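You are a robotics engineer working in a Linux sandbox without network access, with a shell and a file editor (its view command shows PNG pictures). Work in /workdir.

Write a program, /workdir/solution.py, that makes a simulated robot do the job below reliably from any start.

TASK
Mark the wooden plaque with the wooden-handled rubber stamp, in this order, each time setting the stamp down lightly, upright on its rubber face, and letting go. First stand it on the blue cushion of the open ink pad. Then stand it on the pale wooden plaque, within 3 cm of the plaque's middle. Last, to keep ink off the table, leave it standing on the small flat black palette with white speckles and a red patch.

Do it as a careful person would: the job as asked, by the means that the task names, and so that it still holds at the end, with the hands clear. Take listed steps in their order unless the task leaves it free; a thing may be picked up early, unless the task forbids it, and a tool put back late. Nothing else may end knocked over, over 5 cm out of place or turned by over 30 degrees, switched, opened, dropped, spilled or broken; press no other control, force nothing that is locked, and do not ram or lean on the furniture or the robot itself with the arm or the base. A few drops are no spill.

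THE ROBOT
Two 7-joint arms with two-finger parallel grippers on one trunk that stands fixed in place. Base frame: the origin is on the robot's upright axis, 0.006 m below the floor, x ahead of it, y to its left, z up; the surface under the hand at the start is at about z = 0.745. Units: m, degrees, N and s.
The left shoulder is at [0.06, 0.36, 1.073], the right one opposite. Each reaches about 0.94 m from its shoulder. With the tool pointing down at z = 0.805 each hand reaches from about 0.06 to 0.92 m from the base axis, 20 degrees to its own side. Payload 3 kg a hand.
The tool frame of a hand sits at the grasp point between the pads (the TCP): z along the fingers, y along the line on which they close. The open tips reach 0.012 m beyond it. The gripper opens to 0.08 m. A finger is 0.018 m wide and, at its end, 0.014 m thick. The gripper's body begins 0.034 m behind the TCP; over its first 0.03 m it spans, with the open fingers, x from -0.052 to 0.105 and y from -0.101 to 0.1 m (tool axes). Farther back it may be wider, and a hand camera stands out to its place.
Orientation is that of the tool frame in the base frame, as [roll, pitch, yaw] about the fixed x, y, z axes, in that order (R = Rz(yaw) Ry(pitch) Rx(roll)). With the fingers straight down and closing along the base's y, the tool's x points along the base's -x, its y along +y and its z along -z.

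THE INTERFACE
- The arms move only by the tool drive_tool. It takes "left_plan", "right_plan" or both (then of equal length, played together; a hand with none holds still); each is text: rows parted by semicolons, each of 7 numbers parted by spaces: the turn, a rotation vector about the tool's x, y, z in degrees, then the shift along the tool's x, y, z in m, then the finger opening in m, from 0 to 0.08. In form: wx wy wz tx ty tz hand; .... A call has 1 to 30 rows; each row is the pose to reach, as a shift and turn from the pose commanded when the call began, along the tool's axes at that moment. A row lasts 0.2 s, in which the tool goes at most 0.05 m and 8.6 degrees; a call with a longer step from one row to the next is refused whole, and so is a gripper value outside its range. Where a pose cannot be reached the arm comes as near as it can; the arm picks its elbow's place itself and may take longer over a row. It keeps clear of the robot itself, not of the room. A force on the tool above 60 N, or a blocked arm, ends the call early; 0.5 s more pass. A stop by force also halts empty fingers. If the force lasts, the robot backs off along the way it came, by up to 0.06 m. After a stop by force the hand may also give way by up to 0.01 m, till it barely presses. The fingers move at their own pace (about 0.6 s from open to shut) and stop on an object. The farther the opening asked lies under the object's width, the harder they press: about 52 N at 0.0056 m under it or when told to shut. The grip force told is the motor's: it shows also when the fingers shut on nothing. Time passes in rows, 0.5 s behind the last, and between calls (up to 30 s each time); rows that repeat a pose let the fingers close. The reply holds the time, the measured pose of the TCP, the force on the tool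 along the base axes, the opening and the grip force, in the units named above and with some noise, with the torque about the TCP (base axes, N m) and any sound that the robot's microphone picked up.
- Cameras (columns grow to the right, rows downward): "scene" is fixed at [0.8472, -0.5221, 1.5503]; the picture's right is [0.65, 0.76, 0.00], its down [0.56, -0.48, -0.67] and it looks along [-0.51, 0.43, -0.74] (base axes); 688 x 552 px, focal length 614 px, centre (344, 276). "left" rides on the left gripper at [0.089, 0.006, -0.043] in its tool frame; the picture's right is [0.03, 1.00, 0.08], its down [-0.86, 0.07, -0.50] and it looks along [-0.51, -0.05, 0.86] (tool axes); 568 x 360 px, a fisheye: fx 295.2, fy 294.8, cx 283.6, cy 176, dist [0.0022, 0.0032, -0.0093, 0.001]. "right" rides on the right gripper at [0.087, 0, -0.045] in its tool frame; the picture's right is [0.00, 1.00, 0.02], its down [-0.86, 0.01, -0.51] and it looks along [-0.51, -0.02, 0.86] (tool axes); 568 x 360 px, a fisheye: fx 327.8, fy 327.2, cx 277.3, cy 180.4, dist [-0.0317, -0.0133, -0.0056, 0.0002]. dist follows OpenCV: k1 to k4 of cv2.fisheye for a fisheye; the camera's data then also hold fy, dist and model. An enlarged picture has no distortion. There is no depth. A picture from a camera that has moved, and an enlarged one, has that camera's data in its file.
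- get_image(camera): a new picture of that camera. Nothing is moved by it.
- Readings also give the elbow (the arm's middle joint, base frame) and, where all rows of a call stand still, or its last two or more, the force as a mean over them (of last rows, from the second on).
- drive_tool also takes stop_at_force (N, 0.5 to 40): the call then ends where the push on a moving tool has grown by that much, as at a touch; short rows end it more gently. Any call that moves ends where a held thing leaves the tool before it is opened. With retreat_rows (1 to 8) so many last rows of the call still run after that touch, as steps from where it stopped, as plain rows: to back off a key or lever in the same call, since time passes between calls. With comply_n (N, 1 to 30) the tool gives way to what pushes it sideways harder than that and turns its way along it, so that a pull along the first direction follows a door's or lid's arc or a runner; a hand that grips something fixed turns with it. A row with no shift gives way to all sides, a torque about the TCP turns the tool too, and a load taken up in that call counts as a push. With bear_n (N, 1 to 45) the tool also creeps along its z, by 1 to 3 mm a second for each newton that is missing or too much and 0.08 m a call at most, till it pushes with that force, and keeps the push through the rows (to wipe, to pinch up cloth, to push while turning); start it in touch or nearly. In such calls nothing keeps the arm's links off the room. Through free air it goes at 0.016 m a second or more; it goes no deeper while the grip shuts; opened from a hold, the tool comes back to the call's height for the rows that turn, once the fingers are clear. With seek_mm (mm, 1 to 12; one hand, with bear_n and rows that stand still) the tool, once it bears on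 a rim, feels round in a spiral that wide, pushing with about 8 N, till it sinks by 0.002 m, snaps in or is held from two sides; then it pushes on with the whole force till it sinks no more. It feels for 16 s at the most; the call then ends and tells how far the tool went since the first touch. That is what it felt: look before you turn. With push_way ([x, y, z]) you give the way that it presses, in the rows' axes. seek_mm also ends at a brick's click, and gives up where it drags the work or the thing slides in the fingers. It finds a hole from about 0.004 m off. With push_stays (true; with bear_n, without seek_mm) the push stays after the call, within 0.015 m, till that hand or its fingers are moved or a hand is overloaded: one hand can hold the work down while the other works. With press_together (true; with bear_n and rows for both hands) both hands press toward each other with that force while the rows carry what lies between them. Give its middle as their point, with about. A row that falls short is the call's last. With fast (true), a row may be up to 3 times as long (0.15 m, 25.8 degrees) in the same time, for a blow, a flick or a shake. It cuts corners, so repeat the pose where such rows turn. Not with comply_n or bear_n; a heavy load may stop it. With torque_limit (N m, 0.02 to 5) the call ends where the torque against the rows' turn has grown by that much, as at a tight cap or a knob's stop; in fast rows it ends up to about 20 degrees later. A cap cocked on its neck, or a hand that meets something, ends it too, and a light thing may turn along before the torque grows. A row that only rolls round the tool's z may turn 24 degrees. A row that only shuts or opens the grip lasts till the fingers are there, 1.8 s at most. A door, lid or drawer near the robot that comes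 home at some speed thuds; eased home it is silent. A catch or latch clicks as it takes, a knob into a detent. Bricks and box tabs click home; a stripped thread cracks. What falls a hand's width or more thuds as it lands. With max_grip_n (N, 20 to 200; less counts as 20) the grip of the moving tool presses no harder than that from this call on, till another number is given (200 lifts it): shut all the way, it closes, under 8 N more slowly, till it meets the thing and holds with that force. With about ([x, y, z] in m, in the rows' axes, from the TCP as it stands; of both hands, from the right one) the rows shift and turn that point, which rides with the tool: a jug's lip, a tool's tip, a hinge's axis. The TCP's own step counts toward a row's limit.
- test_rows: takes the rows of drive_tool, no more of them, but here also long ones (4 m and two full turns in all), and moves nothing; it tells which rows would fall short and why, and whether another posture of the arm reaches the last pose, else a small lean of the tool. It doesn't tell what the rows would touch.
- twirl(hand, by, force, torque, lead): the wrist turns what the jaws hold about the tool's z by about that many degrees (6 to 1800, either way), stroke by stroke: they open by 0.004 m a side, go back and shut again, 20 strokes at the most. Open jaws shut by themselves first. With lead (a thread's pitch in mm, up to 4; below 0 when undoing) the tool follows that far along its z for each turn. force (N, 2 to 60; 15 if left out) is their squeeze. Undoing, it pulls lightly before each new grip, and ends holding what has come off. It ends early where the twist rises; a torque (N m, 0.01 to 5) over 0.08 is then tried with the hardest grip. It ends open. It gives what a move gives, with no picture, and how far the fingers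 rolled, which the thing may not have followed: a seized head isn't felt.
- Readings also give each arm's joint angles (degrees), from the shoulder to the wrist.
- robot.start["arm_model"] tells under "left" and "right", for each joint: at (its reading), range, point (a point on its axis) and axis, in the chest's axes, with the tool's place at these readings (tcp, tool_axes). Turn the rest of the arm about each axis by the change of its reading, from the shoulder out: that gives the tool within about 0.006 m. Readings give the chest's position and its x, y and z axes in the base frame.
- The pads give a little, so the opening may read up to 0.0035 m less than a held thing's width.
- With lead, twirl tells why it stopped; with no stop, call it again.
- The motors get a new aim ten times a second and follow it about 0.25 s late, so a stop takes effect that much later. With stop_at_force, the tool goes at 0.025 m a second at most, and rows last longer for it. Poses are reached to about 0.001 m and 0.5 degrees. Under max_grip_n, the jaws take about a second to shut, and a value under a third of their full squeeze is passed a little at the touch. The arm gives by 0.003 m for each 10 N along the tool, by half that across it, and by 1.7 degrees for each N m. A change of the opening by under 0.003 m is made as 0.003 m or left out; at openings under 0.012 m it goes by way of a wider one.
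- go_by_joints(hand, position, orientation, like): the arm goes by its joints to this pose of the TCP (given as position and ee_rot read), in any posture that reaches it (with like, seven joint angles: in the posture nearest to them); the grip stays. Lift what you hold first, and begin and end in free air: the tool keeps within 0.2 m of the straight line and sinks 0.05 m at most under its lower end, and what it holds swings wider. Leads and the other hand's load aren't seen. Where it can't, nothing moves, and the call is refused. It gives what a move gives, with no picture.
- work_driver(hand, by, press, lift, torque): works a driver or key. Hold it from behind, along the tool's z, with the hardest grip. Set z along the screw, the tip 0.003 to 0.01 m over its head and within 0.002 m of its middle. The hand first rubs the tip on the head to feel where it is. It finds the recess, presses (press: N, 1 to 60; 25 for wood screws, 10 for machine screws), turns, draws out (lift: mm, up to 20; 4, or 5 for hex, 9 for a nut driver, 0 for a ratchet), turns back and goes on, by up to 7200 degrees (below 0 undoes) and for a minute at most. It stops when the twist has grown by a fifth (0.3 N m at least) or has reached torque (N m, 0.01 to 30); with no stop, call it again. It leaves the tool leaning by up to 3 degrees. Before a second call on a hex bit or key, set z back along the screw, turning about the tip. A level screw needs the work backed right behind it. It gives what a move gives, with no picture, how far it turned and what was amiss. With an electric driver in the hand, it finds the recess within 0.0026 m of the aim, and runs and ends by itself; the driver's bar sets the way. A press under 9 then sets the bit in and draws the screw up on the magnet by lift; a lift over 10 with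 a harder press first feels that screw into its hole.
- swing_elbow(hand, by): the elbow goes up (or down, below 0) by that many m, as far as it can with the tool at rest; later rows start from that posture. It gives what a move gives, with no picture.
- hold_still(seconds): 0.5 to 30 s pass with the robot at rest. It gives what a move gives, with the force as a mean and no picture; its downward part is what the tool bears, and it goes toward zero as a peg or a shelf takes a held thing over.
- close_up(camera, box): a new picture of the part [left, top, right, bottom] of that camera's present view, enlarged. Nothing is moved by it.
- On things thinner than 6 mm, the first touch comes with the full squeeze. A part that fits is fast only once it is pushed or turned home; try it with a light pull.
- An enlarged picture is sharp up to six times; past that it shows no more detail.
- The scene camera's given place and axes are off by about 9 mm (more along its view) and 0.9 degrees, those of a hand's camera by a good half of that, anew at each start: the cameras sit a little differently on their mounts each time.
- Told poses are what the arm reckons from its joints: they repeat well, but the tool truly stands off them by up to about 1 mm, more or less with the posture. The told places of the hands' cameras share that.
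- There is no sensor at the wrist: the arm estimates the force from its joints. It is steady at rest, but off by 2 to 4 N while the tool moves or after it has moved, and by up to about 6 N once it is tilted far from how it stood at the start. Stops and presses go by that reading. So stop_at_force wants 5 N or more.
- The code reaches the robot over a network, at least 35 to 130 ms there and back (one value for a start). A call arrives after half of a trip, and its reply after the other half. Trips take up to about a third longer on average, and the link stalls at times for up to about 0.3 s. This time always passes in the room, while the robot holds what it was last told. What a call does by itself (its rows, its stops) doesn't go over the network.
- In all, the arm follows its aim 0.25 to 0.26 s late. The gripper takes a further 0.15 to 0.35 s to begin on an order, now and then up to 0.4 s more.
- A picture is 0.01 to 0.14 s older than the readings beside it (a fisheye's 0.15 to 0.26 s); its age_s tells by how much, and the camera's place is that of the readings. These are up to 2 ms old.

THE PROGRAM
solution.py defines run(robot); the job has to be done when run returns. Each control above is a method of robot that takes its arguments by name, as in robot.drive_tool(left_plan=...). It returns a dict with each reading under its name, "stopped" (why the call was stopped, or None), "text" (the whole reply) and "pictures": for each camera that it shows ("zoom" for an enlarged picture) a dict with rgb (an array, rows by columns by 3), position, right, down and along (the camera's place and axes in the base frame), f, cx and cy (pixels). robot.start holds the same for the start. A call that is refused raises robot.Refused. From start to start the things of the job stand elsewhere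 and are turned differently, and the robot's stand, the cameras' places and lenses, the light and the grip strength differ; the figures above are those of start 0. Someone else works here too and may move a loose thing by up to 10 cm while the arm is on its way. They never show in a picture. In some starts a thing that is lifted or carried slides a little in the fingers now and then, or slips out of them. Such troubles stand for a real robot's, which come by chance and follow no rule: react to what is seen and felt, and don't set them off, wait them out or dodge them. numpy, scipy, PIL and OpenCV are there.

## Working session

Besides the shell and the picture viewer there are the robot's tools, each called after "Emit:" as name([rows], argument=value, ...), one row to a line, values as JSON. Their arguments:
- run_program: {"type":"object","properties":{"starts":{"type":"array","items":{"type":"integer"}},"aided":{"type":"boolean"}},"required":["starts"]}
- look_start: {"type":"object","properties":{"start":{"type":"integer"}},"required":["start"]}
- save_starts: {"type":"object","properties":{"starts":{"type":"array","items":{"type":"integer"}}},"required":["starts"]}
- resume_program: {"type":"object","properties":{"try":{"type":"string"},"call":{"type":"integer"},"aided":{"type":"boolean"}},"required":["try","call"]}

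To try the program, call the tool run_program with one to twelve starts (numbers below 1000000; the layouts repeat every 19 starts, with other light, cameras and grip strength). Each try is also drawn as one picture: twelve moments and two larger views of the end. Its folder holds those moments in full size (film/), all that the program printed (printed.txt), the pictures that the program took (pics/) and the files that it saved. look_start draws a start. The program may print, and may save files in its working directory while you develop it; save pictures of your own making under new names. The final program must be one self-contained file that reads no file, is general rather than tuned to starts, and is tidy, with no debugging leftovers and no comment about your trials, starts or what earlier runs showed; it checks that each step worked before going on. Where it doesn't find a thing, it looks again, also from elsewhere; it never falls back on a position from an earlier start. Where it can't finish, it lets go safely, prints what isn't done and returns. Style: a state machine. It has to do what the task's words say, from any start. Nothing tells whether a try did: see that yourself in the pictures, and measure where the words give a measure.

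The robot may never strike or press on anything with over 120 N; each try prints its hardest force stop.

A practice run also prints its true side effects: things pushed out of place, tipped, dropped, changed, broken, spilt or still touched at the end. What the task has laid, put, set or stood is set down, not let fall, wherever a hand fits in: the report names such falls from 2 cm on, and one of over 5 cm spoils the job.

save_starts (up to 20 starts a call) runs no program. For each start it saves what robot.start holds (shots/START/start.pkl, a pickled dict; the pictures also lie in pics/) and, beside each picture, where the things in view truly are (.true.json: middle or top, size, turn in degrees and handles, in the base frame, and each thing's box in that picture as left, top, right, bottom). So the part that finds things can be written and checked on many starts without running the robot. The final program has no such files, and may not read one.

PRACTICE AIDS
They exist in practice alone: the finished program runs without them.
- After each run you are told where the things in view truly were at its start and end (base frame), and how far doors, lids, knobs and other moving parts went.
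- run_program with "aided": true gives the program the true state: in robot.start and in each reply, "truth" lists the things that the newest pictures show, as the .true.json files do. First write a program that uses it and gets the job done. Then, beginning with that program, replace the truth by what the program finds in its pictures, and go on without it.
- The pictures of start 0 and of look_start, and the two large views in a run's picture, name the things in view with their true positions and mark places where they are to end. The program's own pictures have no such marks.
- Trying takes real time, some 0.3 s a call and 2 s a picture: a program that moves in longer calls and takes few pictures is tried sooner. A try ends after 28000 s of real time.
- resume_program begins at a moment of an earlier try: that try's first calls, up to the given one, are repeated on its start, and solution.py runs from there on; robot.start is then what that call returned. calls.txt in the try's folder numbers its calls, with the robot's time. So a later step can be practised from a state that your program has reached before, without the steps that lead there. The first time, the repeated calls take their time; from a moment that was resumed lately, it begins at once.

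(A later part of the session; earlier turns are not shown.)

```bash
cd /workdir && ls && ls parts dev && wc -l parts/* && cat parts/a_head.py parts/b_view.py
```

```text
dev
parts
pics
runs
shots
solution.py
start0
dev:
aided1.py
aided2.py
aided3.py
base.py
build.sh
built.py
c_find_old.txt
cal_003_start12.pkl
cal_003_start3.pkl
cal_003_start5.pkl
cal_004_start0.pkl
cal_004_start1.pkl
cal_004_start10.pkl
cal_004_start11.pkl
cal_004_start13.pkl
cal_004_start14.pkl
cal_004_start2.pkl
cal_004_start4.pkl
cal_004_start6.pkl
cal_004_start7.pkl
cal_004_start8.pkl
cal_004_start9.pkl
cal_007_start0.pkl
cal_007_start15.pkl
cal_007_start16.pkl
cal_007_start17.pkl
cal_007_start18.pkl
cal_007_start22.pkl
cal_007_start24.pkl
cal_007_start31.pkl
cal_007_start47.pkl
cal_007_start6.pkl
common.py
data.py
ed.py
m0.png
m1.png
m2.png
m3.png
m4.png
mont.py
sum.sh
t_cal.py
t_col.py
t_fall.py
t_held.py
t_held2.py
t_held3.py
t_mv.py
t_ov.py
t_plan.py
t_prof.py
t_reach.py
t_surv.py
t_track.py
tracing.txt
v.png

parts:
a_head.py
b_view.py
c_find.py
d_arm.py
e_plan.py
f_job.py
   55 parts/a_head.py
  159 parts/b_view.py
  352 parts/c_find.py
  135 parts/d_arm.py
  108 parts/e_plan.py
  340 parts/f_job.py
 1149 total
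"""Stand the rubber stamp on the ink pad, then on the plaque, then on the palette.

The hand cameras are calibrated on the marks of the table top, the things are found
by fitting their shapes to the pictures, and a state machine (Job) does the work.
Lengths are in m, angles in degrees and places in the base frame.
"""
from contextlib import suppress
from dataclasses import dataclass
from enum import Enum, auto
from itertools import islice

import cv2
import numpy as np
from scipy.optimize import least_squares
from scipy.spatial import KDTree
from scipy.spatial.transform import Rotation

HANDS = ("left", "right")
UP = np.array([0.0, 0.0, 1.0])
ROUGH_TABLE_Z = 0.74
WORK_AREA = ((0.15, 0.95), (-0.65, 0.65))


# ---------------------------------------------------------------- geometry

def unit(v):
    return v / np.maximum(np.linalg.norm(v, axis=-1, keepdims=True), 1e-12)


def wrap(angle, period=360.0):
    return (angle + period / 2) % period - period / 2


def bearing(v):
    return np.degrees(np.arctan2(v[1], v[0]))


def turn(axes, angles):
    return Rotation.from_euler(axes, angles, degrees=True).as_matrix()


def box_corners(xs, ys, zs):
    return np.array([(x, y, z) for x in xs for y in ys for z in zs], float)


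def area_around(place, radius):
    return ((place[0] - radius, place[0] + radius), (place[1] - radius, place[1] + radius))


def level_grid(area, z, cell):
    """Points of a level plane as an array of rows (x) by columns (y) by 3."""
    x, y = np.meshgrid(np.arange(*area[0], cell), np.arange(*area[1], cell), indexing="ij")
    return np.stack([x, y, np.full_like(x, z)], axis=-1)


# ---------------------------------------------------------------- pictures

def sample(image, pixels):
    """Interpolated values of an image at (column, row) places of any shape."""
    flat = pixels.reshape(-1, 2).astype(np.float32)
    padded = np.pad(flat, ((0, -len(flat) % 1024), (0, 0))).reshape(-1, 1024, 2)
    values = cv2.remap(image, padded, None, cv2.INTER_LINEAR)
    values = values.reshape(-1, *image.shape[2:])[:len(flat)]
    return values.reshape(pixels.shape[:-1] + image.shape[2:])


class View:
    """A picture, the camera that took it and which of its pixels can be used."""

    def __init__(self, camera, picture):
        self.camera = camera
        self.picture = picture
        self.rgb = cv2.GaussianBlur(picture["rgb"].astype(np.float32), (0, 0), 0.7)
        self.focal = np.array([picture["f"], picture.get("fy", picture["f"])])
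        self.middle = np.array([picture["cx"], picture["cy"]])
        self.dist = picture["dist"] if picture.get("model") == "fisheye" else None
        self.usable = np.zeros(self.rgb.shape[:2], np.float32)
        self.usable[2:-2, 2:-2] = 1
        if self.dist is not None:
            rows, columns = np.indices(self.usable.shape)
            off_axis = np.hypot(columns - self.middle[0], rows - self.middle[1]) / self.focal[0]
            self.usable[off_axis > 1.02] = 0
        self.correct(np.zeros(6))

    def correct(self, fix):
        """Apply a shift and a turn (radians), both in the camera's axes, to its told pose."""
        told = np.array([self.picture[axis] for axis in ("right", "down", "along")])
        self.position = self.picture["position"] + fix[:3] @ told
        self.axes = Rotation.from_rotvec(fix[3:]).as_matrix() @ told

    def lens(self, angle):
        return 1 + sum(k * angle ** (2 * i + 2) for i, k in enumerate(self.dist))

    def project(self, points):
        """Pixels of points; those behind the camera fall far outside the picture."""
        local = (points - self.position) @ self.axes.T
        radius = np.maximum(np.hypot(local[..., 0], local[..., 1]), 1e-9)
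        angle = np.minimum(np.arctan2(radius, local[..., 2]), 1.4)
        reach = np.tan(angle) if self.dist is None else angle * self.lens(angle)
        return self.middle + self.focal * local[..., :2] * (reach / radius)[..., None]

    def local_rays(self, pixels):
        """Unit directions of pixels in the camera's axes."""
        flat = (pixels - self.middle) / self.focal
        angle = reach = np.linalg.norm(flat, axis=-1, keepdims=True)
        for _ in range(6):
            angle = np.arctan(reach) if self.dist is None else reach / self.lens(angle)
        return np.concatenate([unit(flat) * np.sin(angle), np.cos(angle)], axis=-1)

    def sees(self, pixels):
        return sample(self.usable, pixels) > 0.99

    def pixel_size(self, point):
        return np.linalg.norm(point - self.position) / self.focal[0]

    def silhouette(self, bodies):
        """Mask of convex bodies, each given by points on it."""
        mask = np.zeros(self.usable.shape, np.uint8)
        for body in bodies:
            hull = cv2.convexHull(np.round(self.project(body) * 16).astype(np.int32))
            cv2.fillConvexPoly(mask, hull, 1, shift=4)
        return mask

    def ignore(self, bodies):
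        self.usable = self.usable * (cv2.dilate(self.silhouette(bodies), np.ones((9, 9))) == 0)


def finger_bodies(opening):
    """The two fingers as convex bodies in the tool frame."""
    tip = box_corners((-0.010, 0.010), (0.0, 0.015), (0.012, -0.012))
    root = box_corners((-0.014, 0.014), (0.015, 0.045), (-0.036,))
    finger = np.vstack([tip, root]) + (0, opening / 2, 0)
    return [finger, finger * (1, -1, 1)]


# ---------------------------------------------------------------- calibration

def match_marks(views):
    """Rays (marks by views by 3, camera axes; zero where unseen) to marks on the table."""
    cell, half, slack = 0.0015, 9, 20
    grid = level_grid(WORK_AREA, ROUGH_TABLE_Z, cell)
    plans, masks = [], []
    for view in views:
        pixels = view.project(grid)
        plan = np.log(sample(view.rgb, pixels) + 20)
        plans.append(cv2.GaussianBlur(plan, (0, 0), 0.8) - cv2.GaussianBlur(plan, (0, 0), 5))
        steep = unit(view.position - grid)[..., 2] > 0.55
        mask = cv2.erode((view.sees(pixels) & steep).astype(np.uint8), np.ones((2 * half + 5,) * 2))
        border = half + slack
        masks.append(np.pad(mask[border:-border, border:-border], border))

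    def patch(index, row, column, size):
        return plans[index][row - size:row + size + 1, column - size:column + size + 1]

    def peak_offset(before, at, after):
        return 0.5 * (before - after) / min(before - 2 * at + after, -1e-6)

    marks = []
    for first, plan in enumerate(plans):
        corners = cv2.goodFeaturesToTrack(plan[..., 0], 120, 0.002, 10, mask=masks[first], blockSize=7)
        for column, row in [] if corners is None else corners[:, 0].astype(int):
            rays = np.zeros((len(views), 3))
            for other, view in enumerate(views):
                if not masks[other][row, column]:
                    continue
                fit = cv2.matchTemplate(patch(other, row, column, half + slack),
                                        patch(first, row, column, half), cv2.TM_CCOEFF_NORMED)
                _, best, _, (c, r) = cv2.minMaxLoc(fit)
                if best > 0.85 and 0 < r < 2 * slack and 0 < c < 2 * slack:
                    shift = (r - slack + peak_offset(*fit[r - 1:r + 2, c]),
                             c - slack + peak_offset(*fit[r, c - 1:c + 2]), 0)
                    rays[other] = unit(view.axes @ (grid[row, column] + cell * np.array(shift) - view.position))
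            if np.count_nonzero(rays[:, 2]) >= 3:
                marks.append(rays)
    return np.array(marks).reshape(-1, len(views), 3)


def calibrate(views):
    """Corrections of the hand cameras' mounts and the table's height, or None."""
    marks = match_marks(views)
    expected = np.tile([0.004, 0.004, 0.008] + [0.008] * 3, len(HANDS))

    def triangulate(scaled):
        fixes = dict(zip(HANDS, (scaled * expected).reshape(-1, 6)))
        for view in views:
            view.correct(fixes[view.camera])
        origins = np.array([view.position for view in views])
        rays = np.einsum("mvi,vij->mvj", marks, [view.axes for view in views])
        seen = marks[..., 2] != 0
        across = (np.eye(3) - rays[..., None] * rays[..., None, :]) * seen[..., None, None]
        pulls = np.einsum("mvij,vj->mi", across, origins)
        points = np.linalg.solve(across.sum(1) + 1e-9 * np.eye(3), pulls[..., None])[..., 0]
        return fixes, points, np.einsum("mvij,mvj->mvi", across, points[:, None] - origins)

    def residuals(scaled):
        return np.concatenate([triangulate(scaled)[2].ravel() / 0.0005, scaled])

    scaled = np.zeros(len(expected))
    for tolerance in (0.002, 0.001, 0.001):
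        if len(marks) < 40:
            return None
        scaled = least_squares(residuals, scaled, loss="soft_l1", max_nfev=25).x
        marks = marks[np.linalg.norm(triangulate(scaled)[2], axis=-1).max(1) < tolerance]
    fixes, points, _ = triangulate(scaled)
    heights = np.sort(points[abs(points[:, 2] - ROUGH_TABLE_Z) < 0.03, 2])
    if len(heights) < 30:
        return None
    support = (abs(heights[:, None] - heights) < 0.0015).sum(1)
    table = heights[np.argmax(support >= 0.5 * support.max())]
    for _ in range(4):
        table = np.median(heights[abs(heights - table) < 0.002])
    return fixes, float(table)
```

```bash
cd /workdir && cat parts/c_find.py
```

```text
# ---------------------------------------------------------------- colours

def log_colour(rgb):
    """Redness, yellowness and lightness."""
    red, green, blue = np.moveaxis(np.log(rgb + 4), -1, 0)
    return np.stack([red - green, green - blue, green], axis=-1)


def table_colour(views, table_z):
    """The bare table's colour in one camera's views; all colours are judged against it."""
    points = level_grid(((0.42, 0.75), (-0.45, 0.33)), table_z, 0.01).reshape(-1, 3)
    seen = []
    for view in views:
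        pixels = view.project(points)
        seen.append(sample(view.rgb, pixels)[view.sees(pixels)])
    return np.median(log_colour(np.vstack(seen)), axis=0)


def colour_maps(rgb, table, cushion):
    """How well each pixel (0 to 1) suits each colour; cushion masks the ink pad, where it is known."""
    def ramp(value, none, full):
        return np.clip((value - none) / (full - none), 0, 1)

    red, yellow, light = np.moveaxis(log_colour(rgb) - table, -1, 0)
    warm = red + yellow + 0.17 * light
    ruddy = ramp(red - 0.2 * yellow, 0.05, 0.14)
    bright_red = ramp(red - 0.5 * yellow, 0.22, 0.36)
    blue = ramp(red + yellow, -0.45, -0.85) * ramp(yellow, -0.25, -0.45)
    return {
        "ruddy": ruddy,
        "ruddy or inked": np.minimum(ruddy + blue * (1 - cushion), 1),
        "brown wood": ruddy * ramp(yellow, -0.1, 0.05) * ramp(red, 0.46, 0.36),
        "pale wood": ramp(warm, 0.07, 0.17) * ramp(red - 0.2 * yellow, 0.14, 0.09) * ramp(yellow, 0.6, 0.45),
        "blue": blue,
        "black": np.maximum(ramp(warm, -0.1, -0.26), bright_red),
        "red": bright_red,
        "vivid": np.maximum(ramp(yellow - red, 0.4, 0.6), blue * (1 - cushion)),
        "teal": ramp(red, -0.25, -0.45) * ramp(yellow, -0.42, -0.3),
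    }


# ---------------------------------------------------------------- shapes

@dataclass(frozen=True)
class Pose:
    """A frame: a thing's has its origin under its middle and x along its long side."""
    position: np.ndarray
    axes: np.ndarray

    def place(self, points):
        return self.position + points @ self.axes.T

    def __matmul__(self, other):
        return Pose(self.place(other.position), self.axes @ other.axes)

    def inverse(self):
        return Pose(-self.position @ self.axes, self.axes.T)

    def moved(self, shift, spin, pivot):
        """Shifted, and turned by a rotation vector about one of its own points."""
        axes = Rotation.from_rotvec(spin).as_matrix() @ self.axes
        return Pose(self.place(pivot) + shift - axes @ pivot, axes)

    def nudged(self, motion, pivot):
        """Moved by six amounts, in steps of 1 cm and of a quarter radian."""
        return self.moved(motion[:3] * 0.01, motion[3:] * 0.25, pivot)

    @property
    def yaw(self):
        return bearing(self.axes[:, 0])

    @property
    def lean(self):
        return np.degrees(np.arccos(np.clip(self.axes[2, 2], -1, 1)))


def standing(pose, z):
    return Pose(np.append(pose.position[:2], z), turn("z", pose.yaw))


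@dataclass(frozen=True, eq=False)
class Shape:
    """A thing as the cameras see it: convex bodies of one colour, perhaps with a label on one side."""
    name: str
    colour: str
    bodies: list
    label: np.ndarray = None
    room: tuple = None  # half the length and half the width of the face that the stamp may stand on

    @property
    def extent(self):
        """Half its length, half its width and its height."""
        return np.vstack(self.bodies).max(0)

    def shows_label(self, view, pose):
        return self.label is not None and pose.inverse().place(view.position)[1] < self.label[0, 1]


def block(length, width, bottom, top):
    return box_corners((-length / 2, length / 2), (-width / 2, width / 2), (bottom, top))


def lathe(profile):
    angles = np.linspace(0, 2 * np.pi, 18, endpoint=False)
    return np.array([(r * np.cos(a), r * np.sin(a), z) for z, r in profile for a in angles])


PAD = Shape("ink pad", "blue", [block(0.102, 0.064, 0.012, 0.014)], room=(0.048, 0.029))
PLAQUE = Shape("plaque", "pale wood", [block(0.120, 0.084, 0.0, 0.016)], room=(0.060, 0.042))
PALETTE = Shape("palette", "black", [block(0.095, 0.072, 0.0, 0.0095)], room=(0.048, 0.037))
STATIONS = (PAD, PLAQUE, PALETTE)
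STAMP = Shape("stamp", "ruddy",
              [block(0.061, 0.031, 0.004, 0.0185),
               lathe([(0.019, 0.0085), (0.033, 0.0073)]),
               lathe([(0.033, 0.0073), (0.048, 0.0125), (0.060, 0.0158), (0.067, 0.015),
                      (0.073, 0.011), (0.078, 0.001)])],
              label=box_corners((-0.025, 0.025), (-0.016,), (0.003, 0.017)))
FALLEN_STAMP = Shape("stamp", "ruddy or inked", [block(0.061, 0.031, 0.0, 0.0185)] + STAMP.bodies[1:],
                     label=box_corners((-0.025, 0.025), (-0.016,), (0.007, 0.0172)))
KNOB = np.array([0.0, 0.0, 0.061])
RUBBER = block(0.058, 0.028, 0.0, 0.005)
STANDING_LEAN = 20

SLIDING = np.eye(6)[[0, 1, 5]]
FREE = np.eye(6)


# ---------------------------------------------------------------- fitting

def trace(view, body, pose):
    """Points round a convex body's outline: in its own frame, in pixels, and their outward normals."""
    corners = view.project(pose.place(body)).astype(np.float32)
    hull = cv2.convexHull(corners, returnPoints=False)[:, 0]
    loop = np.append(hull, hull[0])
    run = np.append(0, np.cumsum(np.linalg.norm(np.diff(corners[loop], axis=0), axis=1)))
    stops = np.arange(0.5, run[-1] - 0.1, max(2.0, 0.003 / view.pixel_size(pose.position)))
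    here, ahead = (np.stack([np.interp(s, run, axis) for axis in body[loop].T], axis=-1)
                   for s in (stops, stops + 0.1))
    pixels = view.project(pose.place(here))
    return here, pixels, unit(view.project(pose.place(ahead)) - pixels)[:, ::-1] * (1, -1)


def outline(view, shape, pose):
    """Where the shape's colour should end in a view: points in its own frame, and normals."""
    label = [shape.label] if shape.shows_label(view, pose) else []
    hulls = [cv2.convexHull(view.project(pose.place(body)).astype(np.float32)) for body in shape.bodies + label]
    found = []
    for index, body in enumerate(shape.bodies):
        others = hulls[:index] + hulls[index + 1:]
        found += [(*point, *normal) for point, pixel, normal in zip(*trace(view, body, pose))
                  if all(cv2.pointPolygonTest(other, tuple(pixel), True) < -1 for other in others)]
    for patch in label:
        found += [(*point, *-normal) for point, _, normal in zip(*trace(view, patch, pose))
                  if point[2] > 0.0068]
    return np.hsplit(np.reshape(found, (-1, 5)), [3])


@dataclass
class Edges:
    """Where a colour ends in a view, looked for across a thing's expected outline."""
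    view: View
    points: np.ndarray
    normals: np.ndarray
    pixels: np.ndarray
    contrast: np.ndarray

    def gaps(self, pose):
        across = ((self.view.project(pose.place(self.points)) - self.pixels) * self.normals).sum(1)
        return across * self.view.pixel_size(pose.position)


def find_edges(views, shape, pose, reach):
    found = []
    for view in views:
        points, normals = outline(view, shape, pose)
        if len(points) == 0:
            continue
        step = max(0.5, 0.0005 / view.pixel_size(pose.position))
        count = int(reach / view.pixel_size(pose.position) / step) + 8
        offsets = (np.arange(-count, count) + 0.5) * step
        lines = view.project(pose.place(points))[:, None] + offsets[:, None] * normals[:, None]
        keep = view.sees(lines).all(1)
        if not keep.any():
            continue
        total = np.pad(np.cumsum(sample(view.colours[shape.colour], lines[keep]), axis=1), ((0, 0), (1, 0)))
        contrast = (2 * total[:, 6:-6] - total[:, :-12] - total[:, 12:]) / 6
        shifts = np.arange(6 - count, count - 5)
        best = np.argmax(contrast - 0.15 * abs(shifts) / count, axis=1)
        pixels = lines[keep].mean(1) + (shifts[best] * step)[:, None] * normals[keep]
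        found.append(Edges(view, points[keep], normals[keep], pixels, contrast[np.arange(len(best)), best]))
    return found


def fit(views, shape, pose, freedoms, pivot=np.zeros(3)):
    """Move a shape along the given freedoms onto the colour's edges.

    Blur and size put all edges a little in or out; that swell is fitted too.
    Returns the pose and the share of its outline that the pictures bear out.
    """
    def residuals(unknowns, start, edges):
        now = start.nudged(unknowns[1:] @ freedoms, pivot)
        return np.concatenate([e.gaps(now)[e.contrast > 0.35] / 0.001 + unknowns[0] for e in edges] + [unknowns])

    for reach in (0.010, 0.007, 0.005, 0.004):
        edges = find_edges(views, shape, pose, reach)
        swell, *amounts = least_squares(residuals, np.zeros(1 + len(freedoms)), args=(pose, edges),
                                        loss="cauchy", f_scale=reach * 250, max_nfev=8).x
        pose = pose.nudged(amounts @ freedoms, pivot)
    agreed = [(e.contrast > 0.35) & (abs(e.gaps(pose) + swell * 0.001) < 0.003) for e in edges]
    return pose, sum(map(np.sum, agreed)) / max(sum(map(len, agreed)), 20)


def plan_view(views, colour, grid):
    """The colour on a level grid, merged over the views, and how many of them see each cell."""
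    total, weights, count = np.zeros((3, *grid.shape[:2]), np.float32)
    for view in views:
        pixels = view.project(grid)
        steepness = unit(view.position - grid)[..., 2]
        weight = view.sees(pixels) * (steepness > 0.25) * steepness ** 4
        total += weight * sample(view.colours[colour], pixels)
        weights += weight
        count += weight > 0
    return total / np.maximum(weights, 1e-9), count


def peaks(score, count, apart, least):
    score = score.copy()
    for _ in range(count):
        row, column = np.unravel_index(np.argmax(score), score.shape)
        if score[row, column] < least:
            return
        yield row, column
        cv2.circle(score, (int(column), int(row)), apart, least - 1, -1)


def best_views(views, point, count=4):
    seeing = [view for view in views if view.sees(view.project(point + 0.02 * box_corners(*[(-1, 1)] * 3))).mean() > 0.3]
    return sorted(seeing, key=lambda view: view.pixel_size(point))[:count]


def looks_like_palette(views, pose, pad):
    """The red patch tells the palette from the ink pad's dark lid; where it may be hidden, the place does."""
    cells = pose.place(box_corners((-0.036, 0.036), (-0.028, 0.028), PALETTE.extent[2:]))
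    seen = np.array([view.sees(view.project(cells)) for view in views])
    red = np.array([sample(view.colours["red"], view.project(cells)) for view in views])
    if (red * seen).max() > 0.5:
        return True
    return not seen.any(0).all() and pad is not None and np.linalg.norm(pose.position - pad.position) > 0.095


def find_slab(views, slab, table_z, area=WORK_AREA, pad=None):
    """The slab's pose, or None."""
    cell, top = 0.003, slab.extent[2]
    grid = level_grid(area, table_z + top, cell)
    plan, count = plan_view(views, slab.colour, grid)
    around = level_grid(area_around((cell / 2, cell / 2), 29.5 * cell), 0, cell)
    yaws = np.arange(0, 180, 7.5)
    scores = []
    for yaw in yaws:
        outside = (abs(around @ turn("z", yaw)) - slab.extent)[..., :2].max(-1)
        inner = (outside < 0).astype(np.float32)
        ring = ((outside > 0.004) & (outside < 0.014)).astype(np.float32)
        score = (cv2.filter2D(plan, -1, 2 * inner - 1.5 * ring, borderType=cv2.BORDER_CONSTANT)
                 - cv2.filter2D(np.minimum(count, 1), -1, inner, borderType=cv2.BORDER_CONSTANT))
        scores.append(score / inner.sum())
    scores = np.array(scores)
    found, best = None, 0.0
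    for row, column in peaks(scores.max(0), 3, 16, 0.2):
        near = best_views(views, grid[row, column]) or views
        guess = Pose(grid[row, column] - top * UP, turn("z", yaws[scores[:, row, column].argmax()]))
        pose, support = fit(near, slab, guess, SLIDING)
        DBG.append((slab.name, pose.position, scores[:, row, column].max(), support))  #DEV
        merit = support + scores[:, row, column].max()
        if support > 0.6 and merit > best and (slab is not PALETTE or looks_like_palette(near, pose, pad)):
            found, best = pose, merit
    return found


def stamp_shape(pose):
    return FALLEN_STAMP if pose.lean > 45 else STAMP


def stamp_overlaps(views, poses):
    """For poses near one another: how well the stamp's silhouette and its colour coincide (0 to 1)."""
    shape = stamp_shape(poses[0])
    middle = np.mean([pose.place(KNOB / 2) for pose in poses], axis=0)
    parts = [np.array([pose.place(part) for pose in poses]) for part in [shape.label] + shape.bodies]
    shared, joined = np.zeros((2, len(poses)))
    for view in views:
        scale = 0.0017 / view.pixel_size(middle)
        corner = view.project(middle) - 36 * scale
        pixels = corner + scale * np.moveaxis(np.indices((72, 72))[::-1], 0, -1)
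        seen = view.sees(pixels)
        colour = sample(view.colours[shape.colour], pixels) * seen
        drawn = [((view.project(part) - corner) / scale * 16).astype(np.int32) for part in parts]
        for index, (label, base, *handle) in enumerate(zip(*drawn)):
            mask = np.zeros((72, 72), np.float32)
            cv2.fillConvexPoly(mask, cv2.convexHull(base), 1, shift=4)
            if shape.shows_label(view, poses[index]):
                cv2.fillConvexPoly(mask, cv2.convexHull(label), 0, shift=4)
            for body in handle:
                cv2.fillConvexPoly(mask, cv2.convexHull(body), 1, shift=4)
            shared[index] += np.vdot(mask, colour)
            joined[index] += np.vdot(mask, seen - colour) + colour.sum()
    return shared / np.maximum(joined, 1)


def fit_stamp(views, guesses, freedoms):
    """Refine the likeliest guess, either way round; returns the pose, its support and its overlap."""
    for step in (1.0, 1.0, 0.7, 0.7, 0.5, 0.5, 0.3, 0.0):
        guesses = guesses + [guess @ Pose(np.zeros(3), turn("z", 180)) for guess in guesses]
        guess = guesses[np.argmax(stamp_overlaps(views, guesses))]
        guesses = [guess] + [guess.nudged(sign * step * way, KNOB) for way in freedoms for sign in (-1, 1)]
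    pose, support = fit(views, stamp_shape(guess), guess, freedoms, KNOB)
    return pose, support, stamp_overlaps(views, [pose])[0]


def find_stamp(views, table_z, area=WORK_AREA):
    """The pose of the stamp, standing or lying, from two views or more; or None."""
    grid = level_grid(area, table_z + 0.024, 0.004)
    plan, count = plan_view(views, "brown wood", grid)
    ways_to_rest = [(np.eye(3), 0.030, 0.030, range(0, 180, 15)),
                    (turn("x", 90), 0.044, 0.016, range(0, 360, 20)),
                    (turn("y", 108), 0.044, 0.022, range(0, 360, 20))]
    shifts = box_corners((-0.01, 0, 0.01), (-0.01, 0, 0.01), (0, 0.014))
    found, best = None, 0.0
    for row, column in peaks(cv2.GaussianBlur(plan * (count > 1), (0, 0), 4), 5, 12, 0.12):
        near = best_views(views, grid[row, column])
        if len(near) < 2:
            continue
        for axes, along, height, yaws in ways_to_rest:
            middle = np.append(grid[row, column, :2], table_z + height)
            turned = [turn("z", yaw) @ axes for yaw in yaws]
            guesses = [Pose(middle + shift - along * t[:, 2], t) for t in turned for shift in shifts]
            pose, support, overlap = fit_stamp(near, guesses, FREE)
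            foot = pose.place(np.vstack(FALLEN_STAMP.bodies))[:, 2].min() - table_z
            in_sight = sum(view.sees(view.project(pose.place(np.array([0 * KNOB, KNOB])))) for view in near)
            plausible = -0.008 < foot < 0.025 and abs(pose.lean - guesses[0].lean) < 22 and in_sight.sum() >= 3
            if plausible: DBG.append(("stamp", pose.position, overlap, support, foot, pose.lean))  #DEV
            if plausible and support > 0.75 and overlap > 0.55 and support + overlap > best:
                found, best = pose, support + overlap
    return found


def find_blobs(views, colour, table_z):
    """Places (x, y) taken up by things of a colour that are larger than a splash of paint."""
    grid = level_grid(WORK_AREA, table_z + 0.025, 0.005)
    plan, _ = plan_view(views, colour, grid)
    return grid[cv2.GaussianBlur(plan, (0, 0), 2.4) > 0.38][:, :2]


DBG = []  #DEV
```

```bash
cd /workdir && cat parts/d_arm.py parts/e_plan.py
```

```text
# ---------------------------------------------------------------- arms
#
# An aim is a pose of a hand whose fingers close along a level line: x, y, z, heading and tilt.
# The camera trails the heading; a positive tilt points the fingers ahead along it.

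PARKED = {"left": (0.36, 0.37, 1.12, 0, 0), "right": (0.33, -0.50, 1.08, -27, 0)}
SURVEY = np.array([(0.46, 0.22, 0.99, -50, 0), (0.42, 0.10, 1.00, 0, 10),
                   (0.55, 0.06, 1.00, -5, -22), (0.48, -0.02, 0.97, 40, 0)])
SURVEY_SHIFTS = np.array([(0, 0, 0, 0, 0), (-0.05, 0.15, 0.07, 10, 0), (0.09, -0.04, 0.08, -10, 0)])
OPEN, SHUT = 0.08, 0.0
GRIP_FORCE = 40
KNOB_WIDTHS = (0.018, 0.037)
WRIST_SETBACK, WRIST_OFFSET, ARM_LENGTH = 0.207, 0.088, 0.719


def make_aim(position, heading, tilt):
    return np.array([*position, heading, tilt], float)


def raised(aim, height):
    return aim + (0, 0, height, 0, 0)


def tool_axes(aims):
    return turn("ZY", aims[..., 3:] * (1, -1)) * (-1, 1, -1)


def tool_pose(aim):
    return Pose(aim[:3], tool_axes(aim))


def subdivide(aims, step, turn_step):
    """The way through the aims in steps no longer than given, without the first aim."""
    path = []
    for start, end in zip(aims, aims[1:]):
        change = end - start
        count = max(1, np.linalg.norm(change[:3]) / step, np.linalg.norm(change[3:]) / turn_step)
        path += list(np.linspace(start, end, int(np.ceil(count)) + 1)[1:])
    return path


class Outcome(Enum):
    ARRIVED = auto()
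    TOUCHED = auto()
    DROPPED = auto()
    BLOCKED = auto()


class Arm:
    def __init__(self, robot, name):
        model = robot.start["arm_model"][name]
        self.robot = robot
        self.name = name
        self.side = 1 if name == "left" else -1
        self.shoulder = np.add(robot.start["chest position"], model["point"][0])
        self.rest_joints = list(model["at"])
        self.parked = False
        self.asked_opening = OPEN
        self.read(robot.start, 0)

    def read(self, reply, rough_heading):
        self.opening = reply[f"{self.name}_opening"]
        self.grip_force = reply[f"{self.name}_grip_force"]
        self.pose = Pose(np.array(reply[f"{self.name}_position"]), turn("xyz", reply[f"{self.name}_ee_rot"]))
        heading, pitch, _ = Rotation.from_matrix(self.pose.axes * (-1, 1, -1)).as_euler("ZYX", degrees=True)
        self.aim = make_aim(self.pose.position, rough_heading + wrap(heading - rough_heading), -pitch)

    @property
    def holds_knob(self):
        return self.asked_opening == SHUT and KNOB_WIDTHS[0] < self.opening < KNOB_WIDTHS[1]

    def outward(self, place):
        """The heading that points away from the shoulder."""
        return bearing((place - self.shoulder).T)

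    def rows(self, path):
        rows, previous = [], np.zeros(3)
        for aim in path:
            change = self.pose.inverse() @ tool_pose(aim)
            spin = Rotation.from_matrix(change.axes).as_rotvec(degrees=True)
            previous = min((spin, spin - 360 * unit(spin)), key=lambda way: np.linalg.norm(way - previous))
            rows.append(" ".join(f"{value:.5f}" for value in (*previous, *change.position, self.asked_opening)))
        return {f"{self.name}_plan": "; ".join(rows)}

    def can_follow(self, aims):
        try:
            reply = self.robot.test_rows(**self.rows(subdivide([self.aim, *aims], 0.3, 45)))
        except self.robot.Refused:
            return False
        return "fall short" not in reply["text"]

    def move(self, aims, step=0.035, touch=None):
        """Go through the aims and come to rest; with touch (N), stop where something is met."""
        path = subdivide([self.aim, *aims], step, 7) + [aims[-1]] * 2
        guard = {} if touch is None else {"stop_at_force": touch}
        for first in range(0, len(path), 30):
            part = path[first:first + 30]
            reply = self.robot.drive_tool(**self.rows(part), **guard)
            self.read(reply, part[len(part) // 2][3])
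            stopped = reply["stopped"] or ""
            if "left the tool" in stopped:
                return Outcome.DROPPED
            if "as much as was asked" in stopped:
                return Outcome.TOUCHED
            if stopped or np.linalg.norm(self.aim[:3] - part[-1][:3]) > 0.008 or max(abs(self.aim - part[-1])) > 3:
                return Outcome.BLOCKED
        return Outcome.ARRIVED

    def rise_to(self, z):
        if self.aim[2] < z - 0.005:
            self.move([raised(self.aim, z - self.aim[2])], step=0.02)

    def grip(self, opening):
        """Open or shut the fingers with the hand at rest, and wait until they have stopped."""
        self.asked_opening = opening
        plan = {f"{self.name}_plan": "; ".join([f"0 0 0 0 0 0 {opening}"] * 2)}
        for _ in range(3):
            self.read(self.robot.drive_tool(**plan, max_grip_n=GRIP_FORCE), self.aim[3])
            if self.grip_force > 10 if opening == SHUT else abs(self.opening - opening) < 0.005:
                return

    def park(self, reset_posture=False):
        """Withdraw from the table; by the joints where the straight way fails or a fresh posture is wanted."""
        goal = np.array(PARKED[self.name], float)
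        back_and_up = make_aim((max(self.aim[0] - 0.1, goal[0]), self.aim[1], goal[2] - 0.04), *self.aim[3:])
        if not self.parked:
            self.parked = self.move([(back_and_up * 2 + goal) / 3, goal]) is Outcome.ARRIVED
        if reset_posture or not self.parked:
            orientation = Rotation.from_matrix(tool_axes(goal)).as_euler("xyz", degrees=True)
            with suppress(self.robot.Refused):
                self.read(self.robot.go_by_joints(hand=self.name, position=goal[:3].tolist(),
                                                  orientation=orientation.tolist(), like=self.rest_joints), goal[3])
                self.parked = True


# ---------------------------------------------------------------- planning

HOVER = 0.11            # over a grasp, to look at the stamp
GRASP_DEPTH = 0.012     # past the knob's middle, so that the knob rests on the pads
FINGERTIP_ROOM = 0.018
CARRY_HEIGHT = 0.045    # of the rubber over the table: a slip is then only a short fall
HAND_CORNERS = np.array([(0, 0.09, -0.04), (0, -0.09, -0.04), (0.1, 0, -0.04), (-0.05, 0, -0.045),
                         (0.06, 0, -0.2), (-0.06, 0, -0.2), (0, 0.06, -0.2), (0, -0.06, -0.2), (0, 0, -0.28)])


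def margin_on(station, offsets, yaws):
    """Room between the rubber and the station's edge, for the stamp's offsets and yaws on it."""
    corners = offsets[..., None, :] + RUBBER @ np.swapaxes(turn("z", np.asarray(yaws)[..., None]), -1, -2)
    return (station.room - abs(corners[..., :2])).min(axis=(-1, -2))


class Planner:
    """Chooses how to take the stamp, how to set it down and the way between."""

    def __init__(self, views, table_z):
        self.table_z = table_z
        self.low_things = KDTree(find_blobs(views, "vivid", table_z))
        self.tall_things = KDTree(find_blobs(views, "teal", table_z))

    def strain(self, arm, aims):
        """A cost for each aim: a twisted wrist, a stretched arm or a hand close to other things."""
        axes = tool_axes(aims)
        to_shoulder = arm.shoulder - (aims[:, :3] - WRIST_SETBACK * axes[..., 2])
        x, y, z = np.einsum("ni,nij->jn", to_shoulder, axes)
        slack = ARM_LENGTH - np.hypot(np.hypot(x, y) - WRIST_OFFSET, z)
        twist = arm.side * (aims[:, 3] - arm.outward(aims[:, :3]))
        corners = aims[:, None, :3] + HAND_CORNERS @ np.swapaxes(axes, 1, 2)
        gaps = np.minimum(self.tall_things.query(corners[..., :2])[0],
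                          self.low_things.query(corners[..., :2])[0] + (corners[..., 2] > self.table_z + 0.055))
        wrist_ahead = np.maximum(-axes[:, 0, 2], 0)
        cost = ((twist / 70) ** 2 + 60 * np.maximum(0.03 - slack, 0)
                + 150 * np.maximum(0.04 - gaps.min(1), 0) + 5 * wrist_ahead)
        return np.where((slack > 0.005) & (-195 < twist) & (twist < 115), cost, np.inf)

    def grasp_aim(self, stamp, heading, tilt):
        aim = make_aim(stamp.place(KNOB), heading, tilt)
        if stamp.lean < STANDING_LEAN:
            aim[:3] += GRASP_DEPTH * tool_axes(aim)[:, 2]
        return raised(aim, max(0, self.table_z + FINGERTIP_ROOM - aim[2]))

    def grasps(self, arm, stamp):
        """Costs and aims for taking the stamp by its knob.

        A standing stamp is safest in an upright hand, so that is tilted only to gain reach.
        A fallen one is taken with the hand leaning over its knob, and stood up by leaning the other way.
        """
        if stamp.lean < STANDING_LEAN:
            ways = [(tilt / 2, arm.outward(stamp.position) + twist, tilt)
                    for twist in range(-100, 101, 10) for tilt in range(0, 37, 3)]
        else:
            to_knob = bearing(stamp.axes[:, 2])
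            ways = [(0, to_knob + about + laps, tilt * min(stamp.lean / 90, 1)) for laps in (-720, -360, 0, 360)
                    for about, tilt in ((180, 25), (0, -50), (0, -40))]
        aims = np.array([self.grasp_aim(stamp, heading, tilt) for _, heading, tilt in ways])
        costs = np.array(ways)[:, 0] + self.strain(arm, aims)
        return [(cost, aim) for cost, aim in zip(costs, aims) if np.isfinite(cost)]

    def landings(self, arm, held, station, place, heading):
        """Costs and aims, best first, that stand the held stamp on a station, coming from a heading."""
        tilt = np.clip(bearing(-held.axes[[2, 0], 2]), -74, 52)
        level = tool_pose(make_aim((0, 0, 0), 0, tilt)) @ held
        outward = arm.outward(place.position)
        aligned = outward + wrap(place.yaw - level.yaw - outward, 180)
        skews, pulls = (grid.ravel() for grid in np.meshgrid(np.arange(-180, 181, 6), (0, 0.008, 0.016)))
        shifts = -pulls[:, None] * turn("z", outward)[:, 0]
        margins = margin_on(station, shifts @ place.axes, skews)
        headings = aligned + skews
        positions = place.place(station.extent * UP) + shifts - turn("z", headings[:, None]) @ level.position
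        aims = np.column_stack([positions, headings, np.full(len(headings), tilt)])
        costs = (self.strain(arm, aims) + (wrap(skews, 180) / 45) ** 2 + ((headings - heading) / 150) ** 2
                 + 100 * pulls + np.where(margins > 0.004, 400 * np.maximum(0.014 - margins, 0), np.inf))
        return [(costs[i], aims[i]) for i in np.argsort(costs) if np.isfinite(costs[i])]

    def transfers(self, arms, stamp, station, place):
        """Arms, grasps and landings that take the stamp to a station, best first and unlike each other."""
        options = []
        for arm in arms:
            for grasp_cost, grasp in self.grasps(arm, stamp):
                held = tool_pose(grasp).inverse() @ stamp
                options += [(grasp_cost + cost, arm, grasp, landing)
                            for cost, landing in self.landings(arm, held, station, place, grasp[3])]
        offered = set()
        for _, arm, grasp, landing in sorted(options, key=lambda option: option[0]):
            kind = (arm.name, grasp[3] // 50, grasp[4], landing[3] // 30)
            if kind not in offered:
                offered.add(kind)
                yield arm, grasp, landing

    def route(self, start, end):
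        """Aims that lift the held stamp and carry it low to above the end, round things in the way."""
        middle = (start + end) / 2
        inward = unit(np.cross(end[:3] - start[:3], UP))
        inward *= -np.sign(inward[0])
        way, height = [start, middle, end], CARRY_HEIGHT + 0.015
        for detour in np.arange(0, 0.17, 0.02):
            bent = [start, middle + make_aim(detour * inward, 0, 0), end]
            if self.low_things.query(np.array(subdivide(bent, 0.01, 360))[:, :2])[0].min() > 0.045:
                way, height = bent, CARRY_HEIGHT
                break
        z = self.table_z + height + KNOB[2] - GRASP_DEPTH * (abs(end[4] - start[4]) < STANDING_LEAN)
        return [raised(aim, z - aim[2]) for aim in way]
```

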